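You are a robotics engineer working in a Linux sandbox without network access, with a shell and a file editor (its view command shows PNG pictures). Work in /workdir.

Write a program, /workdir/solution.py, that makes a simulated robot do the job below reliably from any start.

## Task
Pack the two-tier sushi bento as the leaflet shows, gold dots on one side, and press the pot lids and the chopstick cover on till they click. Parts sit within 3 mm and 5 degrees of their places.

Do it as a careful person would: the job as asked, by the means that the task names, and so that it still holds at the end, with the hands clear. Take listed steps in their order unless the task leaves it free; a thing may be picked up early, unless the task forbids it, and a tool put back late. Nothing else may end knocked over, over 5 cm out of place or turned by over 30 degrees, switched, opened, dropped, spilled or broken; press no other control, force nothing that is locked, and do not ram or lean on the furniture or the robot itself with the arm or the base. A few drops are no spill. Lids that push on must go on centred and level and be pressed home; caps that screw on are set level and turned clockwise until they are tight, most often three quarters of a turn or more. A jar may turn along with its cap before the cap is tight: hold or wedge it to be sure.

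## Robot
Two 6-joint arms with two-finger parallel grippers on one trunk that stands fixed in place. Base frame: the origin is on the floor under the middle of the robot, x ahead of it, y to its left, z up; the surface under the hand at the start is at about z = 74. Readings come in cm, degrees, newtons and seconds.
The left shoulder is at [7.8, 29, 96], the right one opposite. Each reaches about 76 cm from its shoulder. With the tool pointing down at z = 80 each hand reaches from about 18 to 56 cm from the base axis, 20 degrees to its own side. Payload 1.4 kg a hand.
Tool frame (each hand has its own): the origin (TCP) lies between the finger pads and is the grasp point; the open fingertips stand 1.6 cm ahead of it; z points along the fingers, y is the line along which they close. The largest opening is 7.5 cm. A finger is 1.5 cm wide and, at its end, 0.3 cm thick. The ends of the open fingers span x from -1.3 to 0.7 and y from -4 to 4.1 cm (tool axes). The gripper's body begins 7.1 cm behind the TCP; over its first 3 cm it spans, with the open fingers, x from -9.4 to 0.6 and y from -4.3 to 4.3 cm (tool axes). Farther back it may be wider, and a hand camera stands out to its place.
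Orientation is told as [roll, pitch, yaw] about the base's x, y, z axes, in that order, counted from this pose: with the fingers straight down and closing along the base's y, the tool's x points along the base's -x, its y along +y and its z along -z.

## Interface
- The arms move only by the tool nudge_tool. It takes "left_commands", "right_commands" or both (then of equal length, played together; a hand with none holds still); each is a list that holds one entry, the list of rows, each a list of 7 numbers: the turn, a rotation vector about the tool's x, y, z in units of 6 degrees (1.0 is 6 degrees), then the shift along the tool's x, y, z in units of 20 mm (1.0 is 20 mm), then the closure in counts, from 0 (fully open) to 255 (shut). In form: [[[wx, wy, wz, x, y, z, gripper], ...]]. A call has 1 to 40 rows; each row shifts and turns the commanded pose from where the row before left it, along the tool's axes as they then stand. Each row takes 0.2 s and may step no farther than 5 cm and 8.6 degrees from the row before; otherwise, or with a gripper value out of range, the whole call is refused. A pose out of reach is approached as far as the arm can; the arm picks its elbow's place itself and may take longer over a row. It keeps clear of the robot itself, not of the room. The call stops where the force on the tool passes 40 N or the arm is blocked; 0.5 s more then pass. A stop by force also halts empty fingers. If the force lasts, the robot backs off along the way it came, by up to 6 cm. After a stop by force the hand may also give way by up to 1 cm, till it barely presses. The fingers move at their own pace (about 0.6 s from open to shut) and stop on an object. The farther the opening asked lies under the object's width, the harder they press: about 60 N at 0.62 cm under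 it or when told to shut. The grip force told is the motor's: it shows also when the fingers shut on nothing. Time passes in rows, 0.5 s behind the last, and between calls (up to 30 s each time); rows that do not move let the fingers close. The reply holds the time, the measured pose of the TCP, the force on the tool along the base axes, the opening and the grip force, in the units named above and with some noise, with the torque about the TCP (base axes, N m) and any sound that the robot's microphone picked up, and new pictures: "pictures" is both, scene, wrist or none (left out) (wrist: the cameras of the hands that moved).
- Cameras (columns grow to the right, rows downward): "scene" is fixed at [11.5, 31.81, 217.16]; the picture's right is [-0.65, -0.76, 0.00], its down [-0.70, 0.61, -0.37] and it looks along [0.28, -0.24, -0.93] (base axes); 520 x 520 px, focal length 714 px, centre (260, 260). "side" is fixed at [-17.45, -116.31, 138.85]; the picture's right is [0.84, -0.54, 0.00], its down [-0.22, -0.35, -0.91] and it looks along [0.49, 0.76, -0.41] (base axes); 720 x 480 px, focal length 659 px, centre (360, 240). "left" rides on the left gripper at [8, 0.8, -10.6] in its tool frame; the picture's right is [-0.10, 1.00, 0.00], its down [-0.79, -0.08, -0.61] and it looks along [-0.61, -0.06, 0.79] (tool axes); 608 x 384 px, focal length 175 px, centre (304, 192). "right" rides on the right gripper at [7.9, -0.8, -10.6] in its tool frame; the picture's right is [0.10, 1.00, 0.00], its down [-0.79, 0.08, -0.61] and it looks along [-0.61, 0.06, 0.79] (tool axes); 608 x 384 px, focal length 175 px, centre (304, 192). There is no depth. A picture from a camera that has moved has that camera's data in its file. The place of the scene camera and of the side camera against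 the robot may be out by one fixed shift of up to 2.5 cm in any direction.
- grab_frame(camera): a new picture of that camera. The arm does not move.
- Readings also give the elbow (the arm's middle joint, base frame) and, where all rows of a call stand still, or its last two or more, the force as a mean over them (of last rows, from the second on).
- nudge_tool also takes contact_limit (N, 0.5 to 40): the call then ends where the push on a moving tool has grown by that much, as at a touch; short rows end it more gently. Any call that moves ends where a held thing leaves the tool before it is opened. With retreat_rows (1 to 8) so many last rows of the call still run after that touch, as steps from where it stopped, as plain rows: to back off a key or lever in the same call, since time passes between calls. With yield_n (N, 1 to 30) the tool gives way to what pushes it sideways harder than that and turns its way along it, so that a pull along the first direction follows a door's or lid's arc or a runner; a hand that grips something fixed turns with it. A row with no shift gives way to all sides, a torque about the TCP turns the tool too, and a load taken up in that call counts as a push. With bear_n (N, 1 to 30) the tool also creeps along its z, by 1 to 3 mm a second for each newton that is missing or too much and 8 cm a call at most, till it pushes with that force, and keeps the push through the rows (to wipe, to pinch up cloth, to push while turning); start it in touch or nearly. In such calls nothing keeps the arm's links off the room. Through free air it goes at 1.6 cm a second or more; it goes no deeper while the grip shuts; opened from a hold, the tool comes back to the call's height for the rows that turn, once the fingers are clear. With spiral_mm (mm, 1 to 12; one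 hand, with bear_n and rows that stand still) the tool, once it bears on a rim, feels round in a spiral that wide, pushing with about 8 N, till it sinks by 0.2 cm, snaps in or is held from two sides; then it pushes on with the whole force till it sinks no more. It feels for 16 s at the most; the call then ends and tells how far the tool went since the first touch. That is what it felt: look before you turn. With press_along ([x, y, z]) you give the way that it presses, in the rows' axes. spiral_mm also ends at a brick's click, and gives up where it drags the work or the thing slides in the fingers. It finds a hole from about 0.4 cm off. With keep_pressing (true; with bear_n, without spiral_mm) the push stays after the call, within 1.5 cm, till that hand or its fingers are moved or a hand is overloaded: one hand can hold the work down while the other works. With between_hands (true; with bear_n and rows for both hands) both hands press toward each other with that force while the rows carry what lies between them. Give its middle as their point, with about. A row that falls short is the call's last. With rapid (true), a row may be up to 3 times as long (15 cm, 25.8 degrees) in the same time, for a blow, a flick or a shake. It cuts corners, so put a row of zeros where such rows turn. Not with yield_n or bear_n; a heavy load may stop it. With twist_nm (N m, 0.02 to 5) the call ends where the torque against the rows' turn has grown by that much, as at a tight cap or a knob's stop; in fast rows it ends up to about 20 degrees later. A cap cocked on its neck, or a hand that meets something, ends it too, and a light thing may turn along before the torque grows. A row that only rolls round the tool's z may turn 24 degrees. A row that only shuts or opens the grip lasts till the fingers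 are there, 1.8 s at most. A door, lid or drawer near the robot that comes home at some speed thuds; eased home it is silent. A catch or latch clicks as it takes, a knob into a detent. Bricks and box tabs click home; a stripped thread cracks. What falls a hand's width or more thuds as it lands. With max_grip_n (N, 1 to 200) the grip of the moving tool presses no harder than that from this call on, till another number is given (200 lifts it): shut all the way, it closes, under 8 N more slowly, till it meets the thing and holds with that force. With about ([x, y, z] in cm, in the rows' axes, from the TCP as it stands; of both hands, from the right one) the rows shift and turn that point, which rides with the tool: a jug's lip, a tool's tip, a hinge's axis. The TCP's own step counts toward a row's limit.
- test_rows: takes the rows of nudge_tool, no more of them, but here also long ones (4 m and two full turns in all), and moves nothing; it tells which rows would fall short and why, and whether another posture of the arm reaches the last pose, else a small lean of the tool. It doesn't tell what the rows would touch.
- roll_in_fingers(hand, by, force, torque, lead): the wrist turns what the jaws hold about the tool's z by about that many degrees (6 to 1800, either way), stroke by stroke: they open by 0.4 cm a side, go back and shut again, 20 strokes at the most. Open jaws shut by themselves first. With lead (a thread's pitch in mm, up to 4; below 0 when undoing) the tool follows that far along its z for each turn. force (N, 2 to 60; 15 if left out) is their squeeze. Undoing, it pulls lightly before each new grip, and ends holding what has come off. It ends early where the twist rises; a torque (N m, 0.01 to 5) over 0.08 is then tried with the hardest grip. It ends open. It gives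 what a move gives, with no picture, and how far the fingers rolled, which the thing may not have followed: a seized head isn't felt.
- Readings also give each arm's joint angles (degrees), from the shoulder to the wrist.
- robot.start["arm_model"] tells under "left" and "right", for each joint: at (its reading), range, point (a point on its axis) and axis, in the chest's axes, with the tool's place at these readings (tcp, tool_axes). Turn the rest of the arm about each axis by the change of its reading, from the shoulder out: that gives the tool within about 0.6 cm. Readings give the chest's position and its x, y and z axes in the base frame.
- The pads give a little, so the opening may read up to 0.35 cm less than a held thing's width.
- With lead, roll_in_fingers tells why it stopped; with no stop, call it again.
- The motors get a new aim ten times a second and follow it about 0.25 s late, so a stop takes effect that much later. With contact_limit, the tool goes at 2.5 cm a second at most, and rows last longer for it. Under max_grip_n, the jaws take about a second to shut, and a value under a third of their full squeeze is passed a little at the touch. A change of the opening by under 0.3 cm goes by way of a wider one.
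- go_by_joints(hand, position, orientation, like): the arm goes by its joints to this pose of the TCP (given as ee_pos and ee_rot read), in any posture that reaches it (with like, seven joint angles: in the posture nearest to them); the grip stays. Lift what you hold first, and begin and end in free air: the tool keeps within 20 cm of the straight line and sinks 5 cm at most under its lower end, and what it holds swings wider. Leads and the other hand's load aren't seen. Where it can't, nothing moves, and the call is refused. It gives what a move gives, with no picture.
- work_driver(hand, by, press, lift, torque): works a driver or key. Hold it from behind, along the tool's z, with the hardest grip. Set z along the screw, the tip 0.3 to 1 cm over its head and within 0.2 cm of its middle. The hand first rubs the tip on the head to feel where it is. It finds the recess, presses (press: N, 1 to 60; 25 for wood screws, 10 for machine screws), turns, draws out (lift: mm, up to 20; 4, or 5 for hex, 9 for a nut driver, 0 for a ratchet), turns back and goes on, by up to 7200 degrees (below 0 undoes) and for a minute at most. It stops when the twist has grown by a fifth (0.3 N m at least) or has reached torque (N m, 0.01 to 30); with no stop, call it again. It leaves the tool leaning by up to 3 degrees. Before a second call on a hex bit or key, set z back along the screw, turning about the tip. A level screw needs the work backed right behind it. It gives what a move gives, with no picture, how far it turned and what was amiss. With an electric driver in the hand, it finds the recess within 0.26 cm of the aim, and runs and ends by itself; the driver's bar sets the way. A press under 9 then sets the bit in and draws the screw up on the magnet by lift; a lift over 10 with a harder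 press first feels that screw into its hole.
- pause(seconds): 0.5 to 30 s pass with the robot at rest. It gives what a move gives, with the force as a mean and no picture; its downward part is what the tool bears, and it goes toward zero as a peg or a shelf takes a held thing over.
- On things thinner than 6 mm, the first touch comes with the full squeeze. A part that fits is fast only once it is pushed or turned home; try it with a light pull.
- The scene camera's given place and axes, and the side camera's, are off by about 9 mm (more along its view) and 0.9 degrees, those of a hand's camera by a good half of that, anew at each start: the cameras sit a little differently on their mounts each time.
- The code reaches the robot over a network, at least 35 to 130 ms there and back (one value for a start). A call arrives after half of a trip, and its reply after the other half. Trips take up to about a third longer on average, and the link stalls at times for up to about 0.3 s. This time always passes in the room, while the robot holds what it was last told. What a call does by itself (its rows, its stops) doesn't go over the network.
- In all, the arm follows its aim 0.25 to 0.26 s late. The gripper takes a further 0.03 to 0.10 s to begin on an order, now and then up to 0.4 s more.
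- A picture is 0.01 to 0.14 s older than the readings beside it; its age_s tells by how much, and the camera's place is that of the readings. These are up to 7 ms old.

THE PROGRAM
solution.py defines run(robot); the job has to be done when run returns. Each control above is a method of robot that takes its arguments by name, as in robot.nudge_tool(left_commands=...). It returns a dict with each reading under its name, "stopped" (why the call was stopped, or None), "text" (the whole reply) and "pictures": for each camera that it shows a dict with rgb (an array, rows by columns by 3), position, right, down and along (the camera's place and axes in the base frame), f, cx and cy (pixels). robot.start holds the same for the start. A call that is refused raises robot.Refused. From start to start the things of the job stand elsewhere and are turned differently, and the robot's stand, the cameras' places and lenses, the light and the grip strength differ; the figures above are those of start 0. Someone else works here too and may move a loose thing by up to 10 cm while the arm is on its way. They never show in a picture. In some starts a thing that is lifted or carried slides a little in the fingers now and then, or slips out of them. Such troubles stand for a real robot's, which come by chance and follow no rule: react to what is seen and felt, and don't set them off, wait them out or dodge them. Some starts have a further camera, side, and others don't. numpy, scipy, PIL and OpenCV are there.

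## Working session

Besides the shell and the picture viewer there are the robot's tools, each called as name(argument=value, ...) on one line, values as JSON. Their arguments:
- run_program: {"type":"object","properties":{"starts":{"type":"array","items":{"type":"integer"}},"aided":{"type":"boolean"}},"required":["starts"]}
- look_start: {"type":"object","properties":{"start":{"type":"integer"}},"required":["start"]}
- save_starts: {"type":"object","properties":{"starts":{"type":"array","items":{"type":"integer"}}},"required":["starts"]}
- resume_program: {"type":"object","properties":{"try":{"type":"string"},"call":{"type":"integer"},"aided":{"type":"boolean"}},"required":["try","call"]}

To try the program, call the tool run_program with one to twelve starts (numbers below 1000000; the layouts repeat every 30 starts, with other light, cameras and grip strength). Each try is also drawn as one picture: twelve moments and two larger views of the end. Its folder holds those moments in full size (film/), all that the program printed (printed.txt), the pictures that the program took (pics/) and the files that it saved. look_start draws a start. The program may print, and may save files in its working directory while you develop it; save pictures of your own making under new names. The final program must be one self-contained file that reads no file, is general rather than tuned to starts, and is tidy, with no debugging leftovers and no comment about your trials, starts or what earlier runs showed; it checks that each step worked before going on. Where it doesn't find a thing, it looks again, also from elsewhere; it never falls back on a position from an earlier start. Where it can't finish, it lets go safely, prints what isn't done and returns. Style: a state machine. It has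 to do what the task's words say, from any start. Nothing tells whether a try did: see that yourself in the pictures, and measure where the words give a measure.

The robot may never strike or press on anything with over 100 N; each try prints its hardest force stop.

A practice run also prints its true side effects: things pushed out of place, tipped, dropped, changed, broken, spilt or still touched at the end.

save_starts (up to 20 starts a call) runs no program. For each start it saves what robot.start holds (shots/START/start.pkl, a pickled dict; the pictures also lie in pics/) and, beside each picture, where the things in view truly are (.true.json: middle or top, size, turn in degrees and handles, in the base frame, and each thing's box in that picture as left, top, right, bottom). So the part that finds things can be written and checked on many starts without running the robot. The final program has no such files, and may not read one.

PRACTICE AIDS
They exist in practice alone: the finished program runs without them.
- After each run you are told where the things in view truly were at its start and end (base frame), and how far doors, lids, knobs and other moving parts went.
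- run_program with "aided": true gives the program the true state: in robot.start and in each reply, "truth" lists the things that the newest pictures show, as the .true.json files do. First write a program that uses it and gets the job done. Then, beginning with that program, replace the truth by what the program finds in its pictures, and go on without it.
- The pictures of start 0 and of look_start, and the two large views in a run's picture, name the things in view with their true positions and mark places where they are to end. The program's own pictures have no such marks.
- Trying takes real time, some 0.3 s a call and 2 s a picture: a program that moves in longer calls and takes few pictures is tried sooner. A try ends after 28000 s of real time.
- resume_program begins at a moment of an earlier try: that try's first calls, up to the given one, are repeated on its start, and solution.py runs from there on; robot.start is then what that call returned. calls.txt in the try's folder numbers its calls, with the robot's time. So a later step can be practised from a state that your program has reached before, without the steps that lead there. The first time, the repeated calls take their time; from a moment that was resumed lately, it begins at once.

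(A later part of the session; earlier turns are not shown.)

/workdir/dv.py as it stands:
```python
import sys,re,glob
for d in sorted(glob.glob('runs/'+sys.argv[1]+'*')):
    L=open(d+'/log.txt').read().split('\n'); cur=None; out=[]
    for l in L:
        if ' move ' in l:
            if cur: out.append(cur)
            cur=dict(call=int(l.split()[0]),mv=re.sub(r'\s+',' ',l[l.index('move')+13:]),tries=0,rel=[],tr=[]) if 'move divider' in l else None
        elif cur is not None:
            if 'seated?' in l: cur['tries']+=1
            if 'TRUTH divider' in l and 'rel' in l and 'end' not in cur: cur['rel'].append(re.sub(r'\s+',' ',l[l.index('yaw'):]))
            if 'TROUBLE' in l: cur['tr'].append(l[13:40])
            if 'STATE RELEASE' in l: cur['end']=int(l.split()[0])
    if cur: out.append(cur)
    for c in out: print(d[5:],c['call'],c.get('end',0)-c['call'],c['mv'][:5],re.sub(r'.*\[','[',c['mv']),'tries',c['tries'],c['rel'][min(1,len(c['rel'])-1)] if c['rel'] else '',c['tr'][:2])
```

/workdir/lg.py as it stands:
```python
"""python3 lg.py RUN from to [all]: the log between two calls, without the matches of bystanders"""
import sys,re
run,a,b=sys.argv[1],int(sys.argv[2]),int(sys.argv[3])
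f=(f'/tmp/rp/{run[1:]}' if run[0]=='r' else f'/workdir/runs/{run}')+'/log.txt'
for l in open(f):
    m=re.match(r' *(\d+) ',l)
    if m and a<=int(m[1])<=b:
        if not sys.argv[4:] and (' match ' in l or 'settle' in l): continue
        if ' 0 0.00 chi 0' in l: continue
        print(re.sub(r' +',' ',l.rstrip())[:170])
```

run_program(starts=[16,18,1,21,27,25], aided=true)

```text
start 16: the program ran to its end; ended at 556 s after 300 calls; force stops 0; side effects: none; picture: runs/031_start16/film.png
truly, at the start (base frame, cm): black bento tier middle [50.8, -19.5, 76.1], turned -88.0 degrees; red bento tier middle [61.3, -42.9, 76.4], turned -95.0 degrees; bento divider middle [39.9, 20.3, 75.9], turned -91.0 degrees; bento divider middle [43.1, 20.3, 75.9], turned -91.0 degrees; bento divider middle [46.3, 20.2, 75.9], turned -91.0 degrees; carrot maki middle [50.7, 12.6, 75.7], turned 171.0 degrees; carrot maki middle [32.4, 5.8, 75.3], turned 42.0 degrees; avocado maki middle [35.3, -4.8, 75.3], turned -120.0 degrees; avocado maki middle [61.1, 11.6, 75.9], turned -98.0 degrees; cabbage maki middle [48.4, -5.2, 75.3], turned 7.0 degrees; cabbage maki middle [76.3, 19.7, 75.3], turned -64.0 degrees; rice paper roll middle [60.3, 4.9, 76.1], turned -91.0 degrees; rice ball middle [41.4, 5.8, 75.6], turned -1.0 degrees; peanut sauce pot middle [33.0, -52.1, 75.1], turned 93.0 degrees; chilli sauce pot middle [58.5, -66.1, 75.1], turned 38.0 degrees; bento lid middle [44.2, -44.4, 75.2], turned -96.0 degrees
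truly, at the end (base frame, cm): black bento tier middle [50.9, -19.5, 76.1], turned -87.0 degrees; red bento tier middle [50.9, -19.5, 80.0], turned -87.0 degrees; bento divider middle [51.1, -22.7, 80.1], turned -177.0 degrees; bento divider middle [50.8, -16.2, 75.9], turned -178.0 degrees; bento divider middle [51.1, -22.6, 75.9], turned -177.0 degrees; carrot maki middle [50.7, 12.6, 75.7], turned 171.0 degrees; carrot maki middle [32.4, 5.8, 75.3], turned 42.0 degrees; avocado maki middle [35.3, -4.8, 75.3], turned -120.0 degrees; avocado maki middle [61.1, 11.6, 75.9], turned -98.0 degrees; cabbage maki middle [48.4, -5.2, 75.3], turned 7.0 degrees; cabbage maki middle [76.3, 19.7, 75.3], turned -64.0 degrees; rice paper roll middle [60.3, 4.9, 76.1], turned -91.0 degrees; rice ball middle [41.4, 5.8, 75.6], turned -1.0 degrees; peanut sauce pot middle [33.0, -52.1, 75.1], turned 93.0 degrees; chilli sauce pot middle [58.5, -66.1, 75.1], turned 38.0 degrees; bento lid middle [44.2, -44.4, 75.2], turned -96.0 degrees

start 18: the program ran to its end; ended at 584 s after 325 calls; force stops 0; side effects: none; picture: runs/031_start18/film.png
truly, at the start (base frame, cm): black bento tier middle [54.5, -13.9, 76.1], turned -91.0 degrees; red bento tier middle [58.3, -42.8, 76.4], turned -94.0 degrees; bento divider middle [39.0, 20.1, 75.9], turned -88.0 degrees; bento divider middle [42.2, 20.3, 75.9], turned -88.0 degrees; bento divider middle [45.4, 20.4, 75.9], turned -88.0 degrees; carrot maki middle [61.8, 0.4, 75.9], turned -43.0 degrees; carrot maki middle [52.9, 13.3, 75.9], turned -66.0 degrees; avocado maki middle [53.5, 4.6, 75.9], turned -180.0 degrees; avocado maki middle [74.6, 22.1, 75.3], turned 50.0 degrees; cabbage maki middle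 [56.2, 35.0, 75.3], turned -126.0 degrees; cabbage maki middle [57.2, 21.3, 75.9], turned 148.0 degrees; rice paper roll middle [77.1, 13.1, 75.5], turned -173.0 degrees; rice ball middle [41.4, 8.2, 75.8], turned 50.0 degrees; peanut sauce pot middle [42.1, -64.8, 75.1], turned -41.0 degrees; chilli sauce pot middle [40.8, -57.8, 75.1], turned 96.0 degrees; bento lid middle [40.1, -38.3, 75.2], turned -97.0 degrees
truly, at the end (base frame, cm): black bento tier middle [54.5, -13.9, 76.1], turned -91.0 degrees; red bento tier middle [54.5, -13.8, 80.0], turned -91.0 degrees; bento divider middle [54.5, -17.0, 80.1], turned 180.0 degrees; bento divider middle [54.6, -10.7, 75.9], turned -1.0 degrees; bento divider middle [54.5, -17.1, 75.9], turned 180.0 degrees; carrot maki middle [61.8, 0.4, 75.9], turned -43.0 degrees; carrot maki middle [52.9, 13.3, 75.9], turned -66.0 degrees; avocado maki middle [53.5, 4.6, 75.9], turned -180.0 degrees; avocado maki middle [74.6, 22.1, 75.3], turned 50.0 degrees; cabbage maki middle [56.2, 35.0, 75.3], turned -126.0 degrees; cabbage maki middle [57.2, 21.3, 75.9], turned 148.0 degrees; rice paper roll middle [77.1, 13.1, 75.5], turned -173.0 degrees; rice ball middle [41.4, 8.2, 75.8], turned 50.0 degrees; peanut sauce pot middle [42.1, -64.8, 75.1], turned -41.0 degrees; chilli sauce pot middle [40.8, -57.8, 75.1], turned 96.0 degrees; bento lid middle [40.1, -38.3, 75.2], turned -97.0 degrees

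start 1: the program ran to its end; ended at 697 s after 403 calls; force stops 0; side effects: none; picture: runs/031_start1/film.png
truly, at the start (base frame, cm): black bento tier middle [52.4, -19.8, 76.1], turned -87.0 degrees; red bento tier middle [61.4, -43.2, 76.4], turned -88.0 degrees; bento divider middle [38.0, 20.6, 75.9], turned -90.0 degrees; bento divider middle [41.2, 20.6, 75.9], turned -90.0 degrees; bento divider middle [44.4, 20.6, 75.9], turned -90.0 degrees; carrot maki middle [77.8, 9.6, 75.3], turned 16.0 degrees; carrot maki middle [55.6, 31.5, 75.3], turned -49.0 degrees; avocado maki middle [50.1, 4.1, 75.8], turned 178.0 degrees; avocado maki middle [60.7, 9.3, 75.9], turned 47.0 degrees; cabbage maki middle [69.5, 29.2, 75.3], turned -71.0 degrees; cabbage maki middle [73.2, 15.5, 75.3], turned 90.0 degrees; rice paper roll middle [40.9, 8.6, 75.5], turned 89.0 degrees; rice ball middle [38.9, -4.3, 75.8], turned 166.0 degrees; peanut sauce pot middle [34.0, -59.0, 75.1], turned 57.0 degrees; chilli sauce pot middle [44.1, -62.6, 75.1], turned -35.0 degrees; bento lid middle [42.8, -43.0, 75.2], turned -92.0 degrees
truly, at the end (base frame, cm): black bento tier middle [52.4, -19.8, 76.1], turned -87.0 degrees; red bento tier middle [52.4, -19.8, 80.0], turned -87.0 degrees; bento divider middle [52.5, -23.1, 80.1], turned -177.0 degrees; bento divider middle [52.4, -16.6, 75.9], turned -178.0 degrees; bento divider middle [52.7, -22.9, 75.9], turned -177.0 degrees; carrot maki middle [77.8, 9.6, 75.3], turned 16.0 degrees; carrot maki middle [55.6, 31.5, 75.3], turned -49.0 degrees; avocado maki middle [50.1, 4.1, 75.8], turned 178.0 degrees; avocado maki middle [60.7, 9.3, 75.9], turned 47.0 degrees; cabbage maki middle [69.5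, 29.2, 75.3], turned -71.0 degrees; cabbage maki middle [73.2, 15.5, 75.3], turned 90.0 degrees; rice paper roll middle [40.9, 8.6, 75.5], turned 89.0 degrees; rice ball middle [38.9, -4.3, 75.8], turned 166.0 degrees; peanut sauce pot middle [34.0, -59.0, 75.1], turned 57.0 degrees; chilli sauce pot middle [44.1, -62.6, 75.1], turned -35.0 degrees; bento lid middle [42.8, -43.0, 75.2], turned -92.0 degrees

start 21: the program ran to its end; ended at 565 s after 313 calls; force stops 0; side effects: none; picture: runs/031_start21/film.png
truly, at the start (base frame, cm): black bento tier middle [46.9, -23.3, 76.1], turned -95.0 degrees; red bento tier middle [56.2, -46.9, 76.4], turned -89.0 degrees; bento divider middle [32.1, 12.5, 75.9], turned -94.0 degrees; bento divider middle [35.3, 12.3, 75.9], turned -94.0 degrees; bento divider middle [38.4, 12.1, 75.9], turned -94.0 degrees; carrot maki middle [71.4, 6.9, 75.3], turned -83.0 degrees; carrot maki middle [39.5, -6.0, 75.8], turned 122.0 degrees; avocado maki middle [61.3, -9.6, 75.6], turned 28.0 degrees; avocado maki middle [51.2, 24.4, 75.3], turned -102.0 degrees; cabbage maki middle [59.0, 0.1, 75.9], turned 129.0 degrees; cabbage maki middle [60.6, 23.5, 75.3], turned -150.0 degrees; rice paper roll middle [48.1, 12.3, 76.1], turned 137.0 degrees; rice ball middle [32.5, -2.5, 75.5], turned 55.0 degrees; peanut sauce pot middle [28.6, -56.5, 75.1], turned 63.0 degrees; chilli sauce pot middle [66.3, -70.1, 75.1], turned -157.0 degrees; bento lid middle [39.9, -49.1, 75.2], turned -88.0 degrees
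truly, at the end (base frame, cm): black bento tier middle [47.0, -23.3, 76.1], turned -95.0 degrees; red bento tier middle [47.1, -23.3, 80.0], turned -95.0 degrees; bento divider middle [46.9, -26.5, 80.1], turned 175.0 degrees; bento divider middle [47.2, -20.1, 75.9], turned 174.0 degrees; bento divider middle [46.6, -26.5, 75.9], turned 174.0 degrees; carrot maki middle [71.4, 6.9, 75.3], turned -83.0 degrees; carrot maki middle [39.5, -6.0, 75.8], turned 122.0 degrees; avocado maki middle [61.3, -9.6, 75.6], turned 28.0 degrees; avocado maki middle [51.2, 24.4, 75.3], turned -102.0 degrees; cabbage maki middle [59.0, 0.1, 75.9], turned 129.0 degrees; cabbage maki middle [60.6, 23.5, 75.3], turned -150.0 degrees; rice paper roll middle [48.1, 12.3, 76.1], turned 137.0 degrees; rice ball middle [32.5, -2.5, 75.5], turned 55.0 degrees; peanut sauce pot middle [28.6, -56.5, 75.1], turned 63.0 degrees; chilli sauce pot middle [66.3, -70.1, 75.1], turned -157.0 degrees; bento lid middle [39.9, -49.1, 75.2], turned -88.0 degrees

start 27: the program ran to its end; ended at 963 s after 418 calls; force stops 0; side effects: none; picture: runs/031_start27/film.png
truly, at the start (base frame, cm): black bento tier middle [37.9, -15.6, 76.1], turned -84.0 degrees; red bento tier middle [47.0, -40.2, 76.4], turned -88.0 degrees; bento divider middle [19.5, 24.6, 75.9], turned -81.0 degrees; bento divider middle [22.6, 25.1, 75.9], turned -81.0 degrees; bento divider middle [25.8, 25.6, 75.9], turned -81.0 degrees; carrot maki middle [61.9, 15.9, 75.3], turned -98.0 degrees; carrot maki middle [53.1, 4.5, 75.6], turned 121.0 degrees; avocado maki middle [41.8, 31.9, 75.3], turned 180.0 degrees; avocado maki middle [48.6, 16.3, 75.9], turned 146.0 degrees; cabbage maki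 middle [32.7, 3.4, 75.8], turned 80.0 degrees; cabbage maki middle [21.8, -2.0, 75.3], turned 21.0 degrees; rice paper roll middle [43.6, 5.5, 76.1], turned 10.0 degrees; rice ball middle [24.9, 6.6, 75.7], turned 153.0 degrees; peanut sauce pot middle [52.7, -60.1, 75.1], turned 16.0 degrees; chilli sauce pot middle [24.1, -68.4, 75.1], turned 77.0 degrees; bento lid middle [28.4, -39.8, 75.2], turned -88.0 degrees
truly, at the end (base frame, cm): black bento tier middle [37.9, -15.6, 76.1], turned -84.0 degrees; red bento tier middle [37.9, -15.6, 80.0], turned -84.0 degrees; bento divider middle [19.4, 24.6, 75.9], turned -81.0 degrees; bento divider middle [38.2, -18.8, 75.9], turned -174.0 degrees; bento divider middle [37.5, -12.4, 75.9], turned 5.0 degrees; carrot maki middle [61.9, 15.9, 75.3], turned -98.0 degrees; carrot maki middle [53.1, 4.5, 75.6], turned 121.0 degrees; avocado maki middle [41.8, 31.9, 75.3], turned 180.0 degrees; avocado maki middle [48.6, 16.3, 75.9], turned 146.0 degrees; cabbage maki middle [32.7, 3.4, 75.8], turned 80.0 degrees; cabbage maki middle [21.8, -2.0, 75.3], turned 21.0 degrees; rice paper roll middle [43.6, 5.5, 76.1], turned 10.0 degrees; rice ball middle [24.9, 6.6, 75.7], turned 153.0 degrees; peanut sauce pot middle [52.7, -60.1, 75.1], turned 16.0 degrees; chilli sauce pot middle [24.1, -68.4, 75.1], turned 77.0 degrees; bento lid middle [28.4, -39.8, 75.2], turned -88.0 degrees
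Not done: divider
Because the divider is not where it was

start 25: the program ran to its end; ended at 558 s after 311 calls; force stops 0; side effects: none; picture: runs/031_start25/film.png
truly, at the start (base frame, cm): black bento tier middle [48.3, -10.8, 76.1], turned -102.0 degrees; red bento tier middle [55.1, -37.6, 76.4], turned -93.0 degrees; bento divider middle [30.4, 25.1, 75.9], turned -90.0 degrees; bento divider middle [33.6, 25.0, 75.9], turned -90.0 degrees; bento divider middle [36.8, 25.0, 75.9], turned -90.0 degrees; carrot maki middle [29.4, 13.3, 75.3], turned 70.0 degrees; carrot maki middle [40.9, 14.9, 75.8], turned 72.0 degrees; avocado maki middle [57.9, 40.3, 75.3], turned -56.0 degrees; avocado maki middle [64.5, 12.5, 75.3], turned -30.0 degrees; cabbage maki middle [51.5, 42.0, 75.3], turned -104.0 degrees; cabbage maki middle [44.8, 21.3, 75.8], turned -75.0 degrees; rice paper roll middle [48.6, 7.0, 76.1], turned 157.0 degrees; rice ball middle [30.8, 3.3, 75.3], turned -112.0 degrees; peanut sauce pot middle [38.2, -50.0, 75.1], turned -113.0 degrees; chilli sauce pot middle [56.6, -56.4, 75.1], turned 120.0 degrees; bento lid middle [39.5, -34.0, 75.2], turned -90.0 degrees
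truly, at the end (base frame, cm): black bento tier middle [47.8, -10.8, 76.1], turned -102.0 degrees; red bento tier middle [47.8, -10.7, 80.0], turned -102.0 degrees; bento divider middle [47.2, -13.8, 80.1], turned 168.0 degrees; bento divider middle [48.6, -7.6, 75.9], turned -12.0 degrees; bento divider middle [47.3, -13.9, 75.9], turned -12.0 degrees; carrot maki middle [29.4, 13.3, 75.3], turned 70.0 degrees; carrot maki middle [40.9, 14.9, 75.8], turned 72.0 degrees; avocado maki middle [57.9, 40.3, 75.3], turned -56.0 degrees; avocado maki middle [64.5, 12.5, 75.3], turned -30.0 degrees; cabbage maki middle [51.5, 42.0, 75.3], turned -104.0 degrees; cabbage maki middle [44.8, 21.3, 75.8], turned -75.0 degrees; rice paper roll middle [48.6, 7.0, 76.1], turned 157.0 degrees; rice ball middle [30.8, 3.3, 75.3], turned -112.0 degrees; peanut sauce pot middle [38.2, -50.0, 75.1], turned -113.0 degrees; chilli sauce pot middle [56.6, -56.4, 75.1], turned 120.0 degrees; bento lid middle [39.5, -34.0, 75.2], turned -90.0 degrees
```

```bash
cd /workdir; python dv.py 031 | cut -c1-190; grep -H TROUBLE runs/031_start*/log.txt | cut -c1-140; grep -hE "seated|across" runs/031_start1/log.txt runs/031_start25/log.txt | cut -c1-120
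```

```text
031_start1 49 58 right [ -4.39 0. 2.86 0. -39.79 0. ] tries 1 yaw -0.1 lean 0.2/1 rel [ 0.19 0.07 -0.09] []
031_start1 117 67 right [ -4.33 0. 2.9 0. -32.83 0. ] tries 1 yaw 0.4 lean 0.3/1 rel [ 0.31 0.17 -0.06] []
031_start1 253 74 right [ -4.33 0. 2.9 0. -32.83 0. ] tries 1 yaw 0.5 lean 0.4/2 rel [ 0.65 0.49 -0.4 ] []
031_start1 336 59 right [ -0.16 0. 2.98 0. -14.92 0. ] tries 1 yaw -0.2 lean 0.1/1 rel [ 0.17 0.2 -0.25] []
031_start16 49 56 right [ -4.39 0. 2.86 0. -39.79 0. ] tries 1 yaw 0.5 lean 0.2/0 rel [ 0.27 0.15 -0.19] []
031_start16 115 63 right [ -2.33 0. 2.9 0. -32.83 0. ] tries 1 yaw 0.3 lean 0.2/4 rel [0.16 0.18 0.27] []
031_start16 239 53 right [ -2.33 0. 2.9 0. -32.83 0. ] tries 1 yaw 0.3 lean 0.4/1 rel [ 0.18 0.23 -0.17] []
031_start18 49 76 right [ -2.39 0. 2.86 0. -39.79 0. ] tries 1 yaw 0.5 lean 0.2/1 rel [ 0.67 0.58 -0.33] []
031_start18 135 61 left  [ -2.39 0. 2.86 0. -39.79 0. ] tries 1 yaw -0.1 lean 0.7/2 rel [ 0.03 -0.04 -0.08] []
031_start18 263 54 right [ -4.25 0. 2.94 0. -24.87 0. ] tries 1 yaw -1.0 lean 0.5/1 rel [ 0.11 0.07 -0.14] []
031_start21 49 58 right [ -2.16 0. 2.98 0. -14.92 0. ] tries 1 yaw 0.5 lean 0.4/0 rel [ 0.04 0.12 -0.11] []
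031_start21 117 55 right [ -0.16 0. 2.98 0. -14.92 0. ] tries 1 yaw 0.3 lean 0.4/1 rel [-0.13 0.06 -0.04] []
031_start21 236 69 right [ -0.16 0. 2.98 0. -14.92 0. ] tries 1 yaw -0.0 lean 0.6/0 rel [ 0.14 0.12 -0.3 ] []
031_start25 49 66 left  [ -4.25 0. 2.94 0. -24.87 0. ] tries 1 yaw -0.8 lean 0.3/1 rel [ 0.11 -0.13 -0.03] []
031_start25 127 57 left  [ -4.16 0. 2.98 0. -14.92 0. ] tries 1 yaw -0.0 lean 0.3/1 rel [0.02 0.24 0.19] []
031_start25 246 57 right [ -4.25 0. 2.94 0. -24.87 0. ] tries 1 yaw -0.2 lean 0.1/2 rel [ 0.58 0.31 -0.66] []
031_start27 75 62 right [ -2.25 0. 2.94 0. -24.87 0. ] tries 1 yaw -0.2 lean 0.2/0 rel [0.02 0. 0.05] []
031_start27 171 54 left  [ -0.16 0. 2.98 0. -14.92 0. ] tries 1 yaw -0.3 lean 0.3/1 rel [0.14 0.11 0.09] []
031_start27 323 -323 right [ -4.39 0. 2.86 0. -39.79 0. ] tries 0  ['the divider is not where it', 'the divider is out of reach']
031_start27 411 -411 right [-4.05 0. 3. 0. -4.97 0. ] tries 0  ['the divider is not where it']
runs/031_start27/log.txt: 347 TROUBLE the divider is not where it was
runs/031_start27/log.txt: 385 TROUBLE the divider is out of reach
runs/031_start27/log.txt: 415 TROUBLE the divider is not where it was
  91   across 0.13486665661415742
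 107   seated? [0. 0. 0.] [ 0.11  0.09 -0.04  0.29 -0.18 -0.24] 0
 161   across 0.1381670747786785
 184   seated? [0. 0. 0.] [ 0.08  0.01 -0.03  0.03  0.17  0.23] 0
 243   seated? [0. 0. 0.] [-0.01  0.06  0.07 -0.07  0.11 -0.13] 0
 304   across 0.2665284167068265
 327   seated? [0. 0. 0.] [ 0.21  0.13  0.    0.08 -0.42  0.05] 0
 383   across 0.02217877105199051
 395   seated? [0. 0. 0.] [-0.07  0.01  0.03  0.14 -0.15  0.09] 0
  93   across 0.03878403399113495
 115   seated? [0. 0. 0.] [ 0.11 -0.01  0.15 -0.06 -0.39 -0.1 ] 0
 168   across 0.018613486942754776
 184   seated? [0. 0. 0.] [ 0.02 -0.03  0.12 -0.03 -0.07 -0.23] 0
 236   seated? [0. 0. 0.] [ 0.01  0.02  0.12  0.31 -0.04  0.08] 0
 292   across 0.05335806349302885
 303   seated? [0. 0. 0.] [ 0.13  0.13  0.06 -0.03 -0.33  0.4 ] 0
```

```bash
cd /workdir; python lg.py 031_start27 48 420 | grep -E "STATE|TROUBLE|found|snap|TRUTH divider" | awk '$1>300' | cut -c1-130 | head -90
```

```text
 302 snap 78 [] []
 304 snap 79 [] []
 306 snap 80 [] []
 308 snap 81 [] []
 310 snap 82 [] []
 312 snap 83 [] []
 314 snap 84 [] []
 317 snap 85 [] []
 319 snap 86 [] []
 321 snap 87 [] []
 321 found divider [ 0.29 20.38 17.84 102. ]
 323 snap 88 ['divider'] [True]
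 323 TRUTH divider [ 0.84 -6.8 0.05] yaw 0.4 lean 0.3/0
 323 STATE PLAN 20 divider real 405
 323 STATE APPROACH 20 divider real 405
 327 snap 89 ['divider'] [True]
 327 TRUTH divider [ 0.84 -6.86 0.05] yaw 0.6 lean 0.9/0
 347 snap 90 ['divider'] [False]
 347 TRUTH divider [ 0.84 -6.86 0.05] yaw 0.6 lean 0.9/0
 347 TROUBLE the divider is not where it was
 347 STATE RECOVER 20 divider real 423
 352 found chilli pot [ 0.34 24.68 -68.94 0. ]
 352 STATE CHOOSE 20 divider real 432
 352 STATE SEARCH 20 divider real 432
 356 snap 91 [] []
 358 snap 92 [] []
 360 snap 93 [] []
 362 snap 94 [] []
 364 snap 95 [] []
 366 snap 96 [] []
 368 snap 97 [] []
 371 snap 98 [] []
 373 snap 99 [] []
 375 snap 100 [] []
 375 found divider [ 0.3 20.38 16.96 102. ]
 377 snap 101 ['divider'] [False]
 377 TRUTH divider [ 0.98 -7.64 0.05] yaw 3.0 lean 0.0/0
 379 snap 102 ['divider'] [False]
 379 TRUTH divider [ 0.98 -7.64 0.05] yaw 3.0 lean 0.0/0
 381 snap 103 ['divider'] [False]
 381 TRUTH divider [ 0.98 -7.64 0.05] yaw 3.0 lean 0.0/0
 381 found divider [ 0.17 20.38 24.88 84. ]
 383 snap 104 ['divider'] [True]
 383 TRUTH divider [-0.06 -0.1 0.07] yaw 0.1 lean 1.0/0
 383 STATE PLAN 20 divider real 483
 385 STATE DRAW_NEARER 20 divider real 491
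 385 TROUBLE the divider is out of reach
 385 STATE RECOVER 20 divider real 491
 386 STATE CHOOSE 20 divider real 495
 386 STATE SEARCH 20 divider real 495
 390 snap 105 [] []
 392 snap 106 [] []
 394 snap 107 [] []
 396 snap 108 [] []
 398 snap 109 [] []
 400 snap 110 [] []
 402 snap 111 [] []
 405 snap 112 [] []
 407 snap 113 [] []
 409 snap 114 [] []
 409 found divider [ 0.38 20.38 18.06 102. ]
 411 snap 115 ['divider'] [True]
 411 TRUTH divider [ 0.81 -5.95 0.05] yaw 0.3 lean 1.3/0
 411 STATE PLAN 20 divider real 536
 411 STATE APPROACH 20 divider real 536
 415 snap 116 ['divider'] [True]
 415 TRUTH divider [ 0.42 -3.39 0.2 ] yaw 6.1 lean 20.1/0
 415 TROUBLE the divider is not where it was
 415 STATE FINISH 20 divider real 543
```

```bash
cd /workdir; python lg.py 031_start1 280 340 | grep -vE "route|settle|descend" | cut -c1-150 | grep -vE "match (black|red|bento|chilli|peanut|lid|pot|chop)" | head -70
```

```text
 281 ends 0 -0.2 0.67 1.21 0.91/1.14
 281 snap 64 ['divider', 'red tier'] [True, True]
 281 TRUTH divider [ 0.61 0.34 -0.37] yaw 0.5 lean 0.4/2 rel [ 0.65 0.49 -0.4 ]
 281 TRUTH red tier [-0.04 -0.15 0.03] yaw 0.4 lean 0.3/0
 281 align 5.20: 0.20 5.15 0.3
 289 ends 0 -0.3 0.77 1.26 0.98/1.45
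 289 ends 0 -0.3 0.62 0.94 0.84/0.95
 289 snap 65 ['divider', 'red tier'] [None, True]
 289 TRUTH divider [ 0.59 0.43 -0.42] yaw 0.4 lean 0.3/2 rel [ 0.64 0.59 -0.45]
 289 TRUTH red tier [-0.05 -0.16 0.03] yaw 0.2 lean 0.2/0
 292 TRUTH divider [ 0.74 0.56 -0.02] yaw 0.5 lean 0.2/0 rel [ 0.79 0.71 -0.05]
 292 TRUTH red tier [-0.05 -0.16 0.03] yaw 0.2 lean 0.2/0
 292 STATE TURN_ACROSS 20 divider real 343
 294 ends 0 -0.2 0.67 1.29 0.89/1.26
 294 snap 66 ['divider', 'red tier'] [True, True]
 294 TRUTH divider [0.61 0.41 0.05] yaw 0.3 lean 0.1/0 rel [0.61 0.55 0.01]
 294 TRUTH red tier [ 0. -0.14 0.03] yaw 0.0 lean 0.2/0
 299 snap 67 ['divider', 'red tier'] [True, True]
 299 TRUTH divider [0.5 0.19 0.04] yaw 0.6 lean 1.3/1 rel [0.56 0.28 0.01]
 299 TRUTH red tier [-0.05 -0.09 0.03] yaw -0.1 lean 0.2/0
 304 snap 68 ['divider', 'red tier'] [True, True]
 304 TRUTH divider [ 0.54 -0.03 -0.05] yaw 0.8 lean 1.1/0 rel [ 0.6 0.05 -0.07]
 304 TRUTH red tier [-0.06 -0.08 0.02] yaw -0.2 lean 0.2/0
 304 across 0.2665284167068265
 304 STATE SET_DOWN 20 divider real 357
 305 snap 69 ['divider', 'red tier'] [True, True]
 305 TRUTH divider [ 0.51 -0.05 -0.07] yaw 0.6 lean 1.4/0 rel [ 0.58 0.03 -0.09]
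 305 TRUTH red tier [-0.07 -0.08 0.02] yaw -0.2 lean 0.2/0
 305 align 3.30: 0.16 3.76 1.5
 314 snap 70 ['divider', 'red tier'] [True, True]
 314 TRUTH divider [ 0.46 -0.04 -0.05] yaw -0.1 lean 0.3/1 rel [ 0.52 0.04 -0.06]
 314 TRUTH red tier [-0.06 -0.08 0.02] yaw -0.1 lean 0.2/0
 314 align 3.30: 0.09 3.39 0.3
 327 snap 71 ['divider', 'red tier'] [None, True]
 327 TRUTH divider [ 0.51 -0. -0.14] yaw 0.8 lean 0.4/1 rel [ 0.56 0.11 -0.16]
 327 TRUTH red tier [-0.05 -0.11 0.01] yaw -0.3 lean 0.2/0
 327 seated? [0. 0. 0.] [ 0.21 0.13 0. 0.08 -0.42 0.05] 0
 327 STATE RELEASE 20 divider real 379
 330 rise [-0.01 0.05 0.69]
 331 rise [ 0.15 -0.06 2.03]
 332 STATE CHECK 20 divider real 383
 333 swing right 12 [ 12.38 54.3 30.56 81.77 -3.53 -11.26] lead [ 0. 0.13 -0.29]
 334 snap 72 ['red tier', 'divider'] [True, True]
 334 TRUTH red tier [-0.06 -0.1 0.02] yaw -0.1 lean 0.2/0 rel [-0.58 0.05 -0.12]
 334 TRUTH divider [ 0.53 -0.15 0.14] yaw 0.2 lean 0.4/0
 334 CHECK divider [ 0.63 -0.04 0.08 -0.34 -0.48 -0.64]
 334 flat [ 0.62 -0.04] 0.62 0.7
 334 TRUTH divider [ 0.53 -0.16 0.06] yaw 0.1 lean 0.2/0 rel [ 0.58 -0.06 0.05]
 334 TRUTH red tier [-0.06 -0.1 0.02] yaw -0.1 lean 0.2/0
 334 STATE CHOOSE 20 divider real 386
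 334 STATE LOCATE 20 divider real 386
 335 swing right 9 [ 9.24 53.06 36.6 77.3 -1.84 -2.76] lead [ 0.14 -0.09 0.11]
 336 snap 73 ['divider'] [True]
 336 TRUTH divider [ 0.49 -0.09 0.07] yaw 0.5 lean 0.1/0
 336 STATE PLAN 20 divider real 388
 336 move divider right 0.0 red tier [ -0.16 0. 2.98 0. -14.92 0. ]
 336 STATE APPROACH 20 divider real 388
 337 swing right 9 [ 9.28 44.22 57.25 62.94 -2.62 -7.88] lead [ 0.2 -0.17 0.13]
 338 snap 74 ['divider'] [True]
 338 TRUTH divider [ 0.49 -0.1 0.07] yaw 0.4 lean 0.1/0
```

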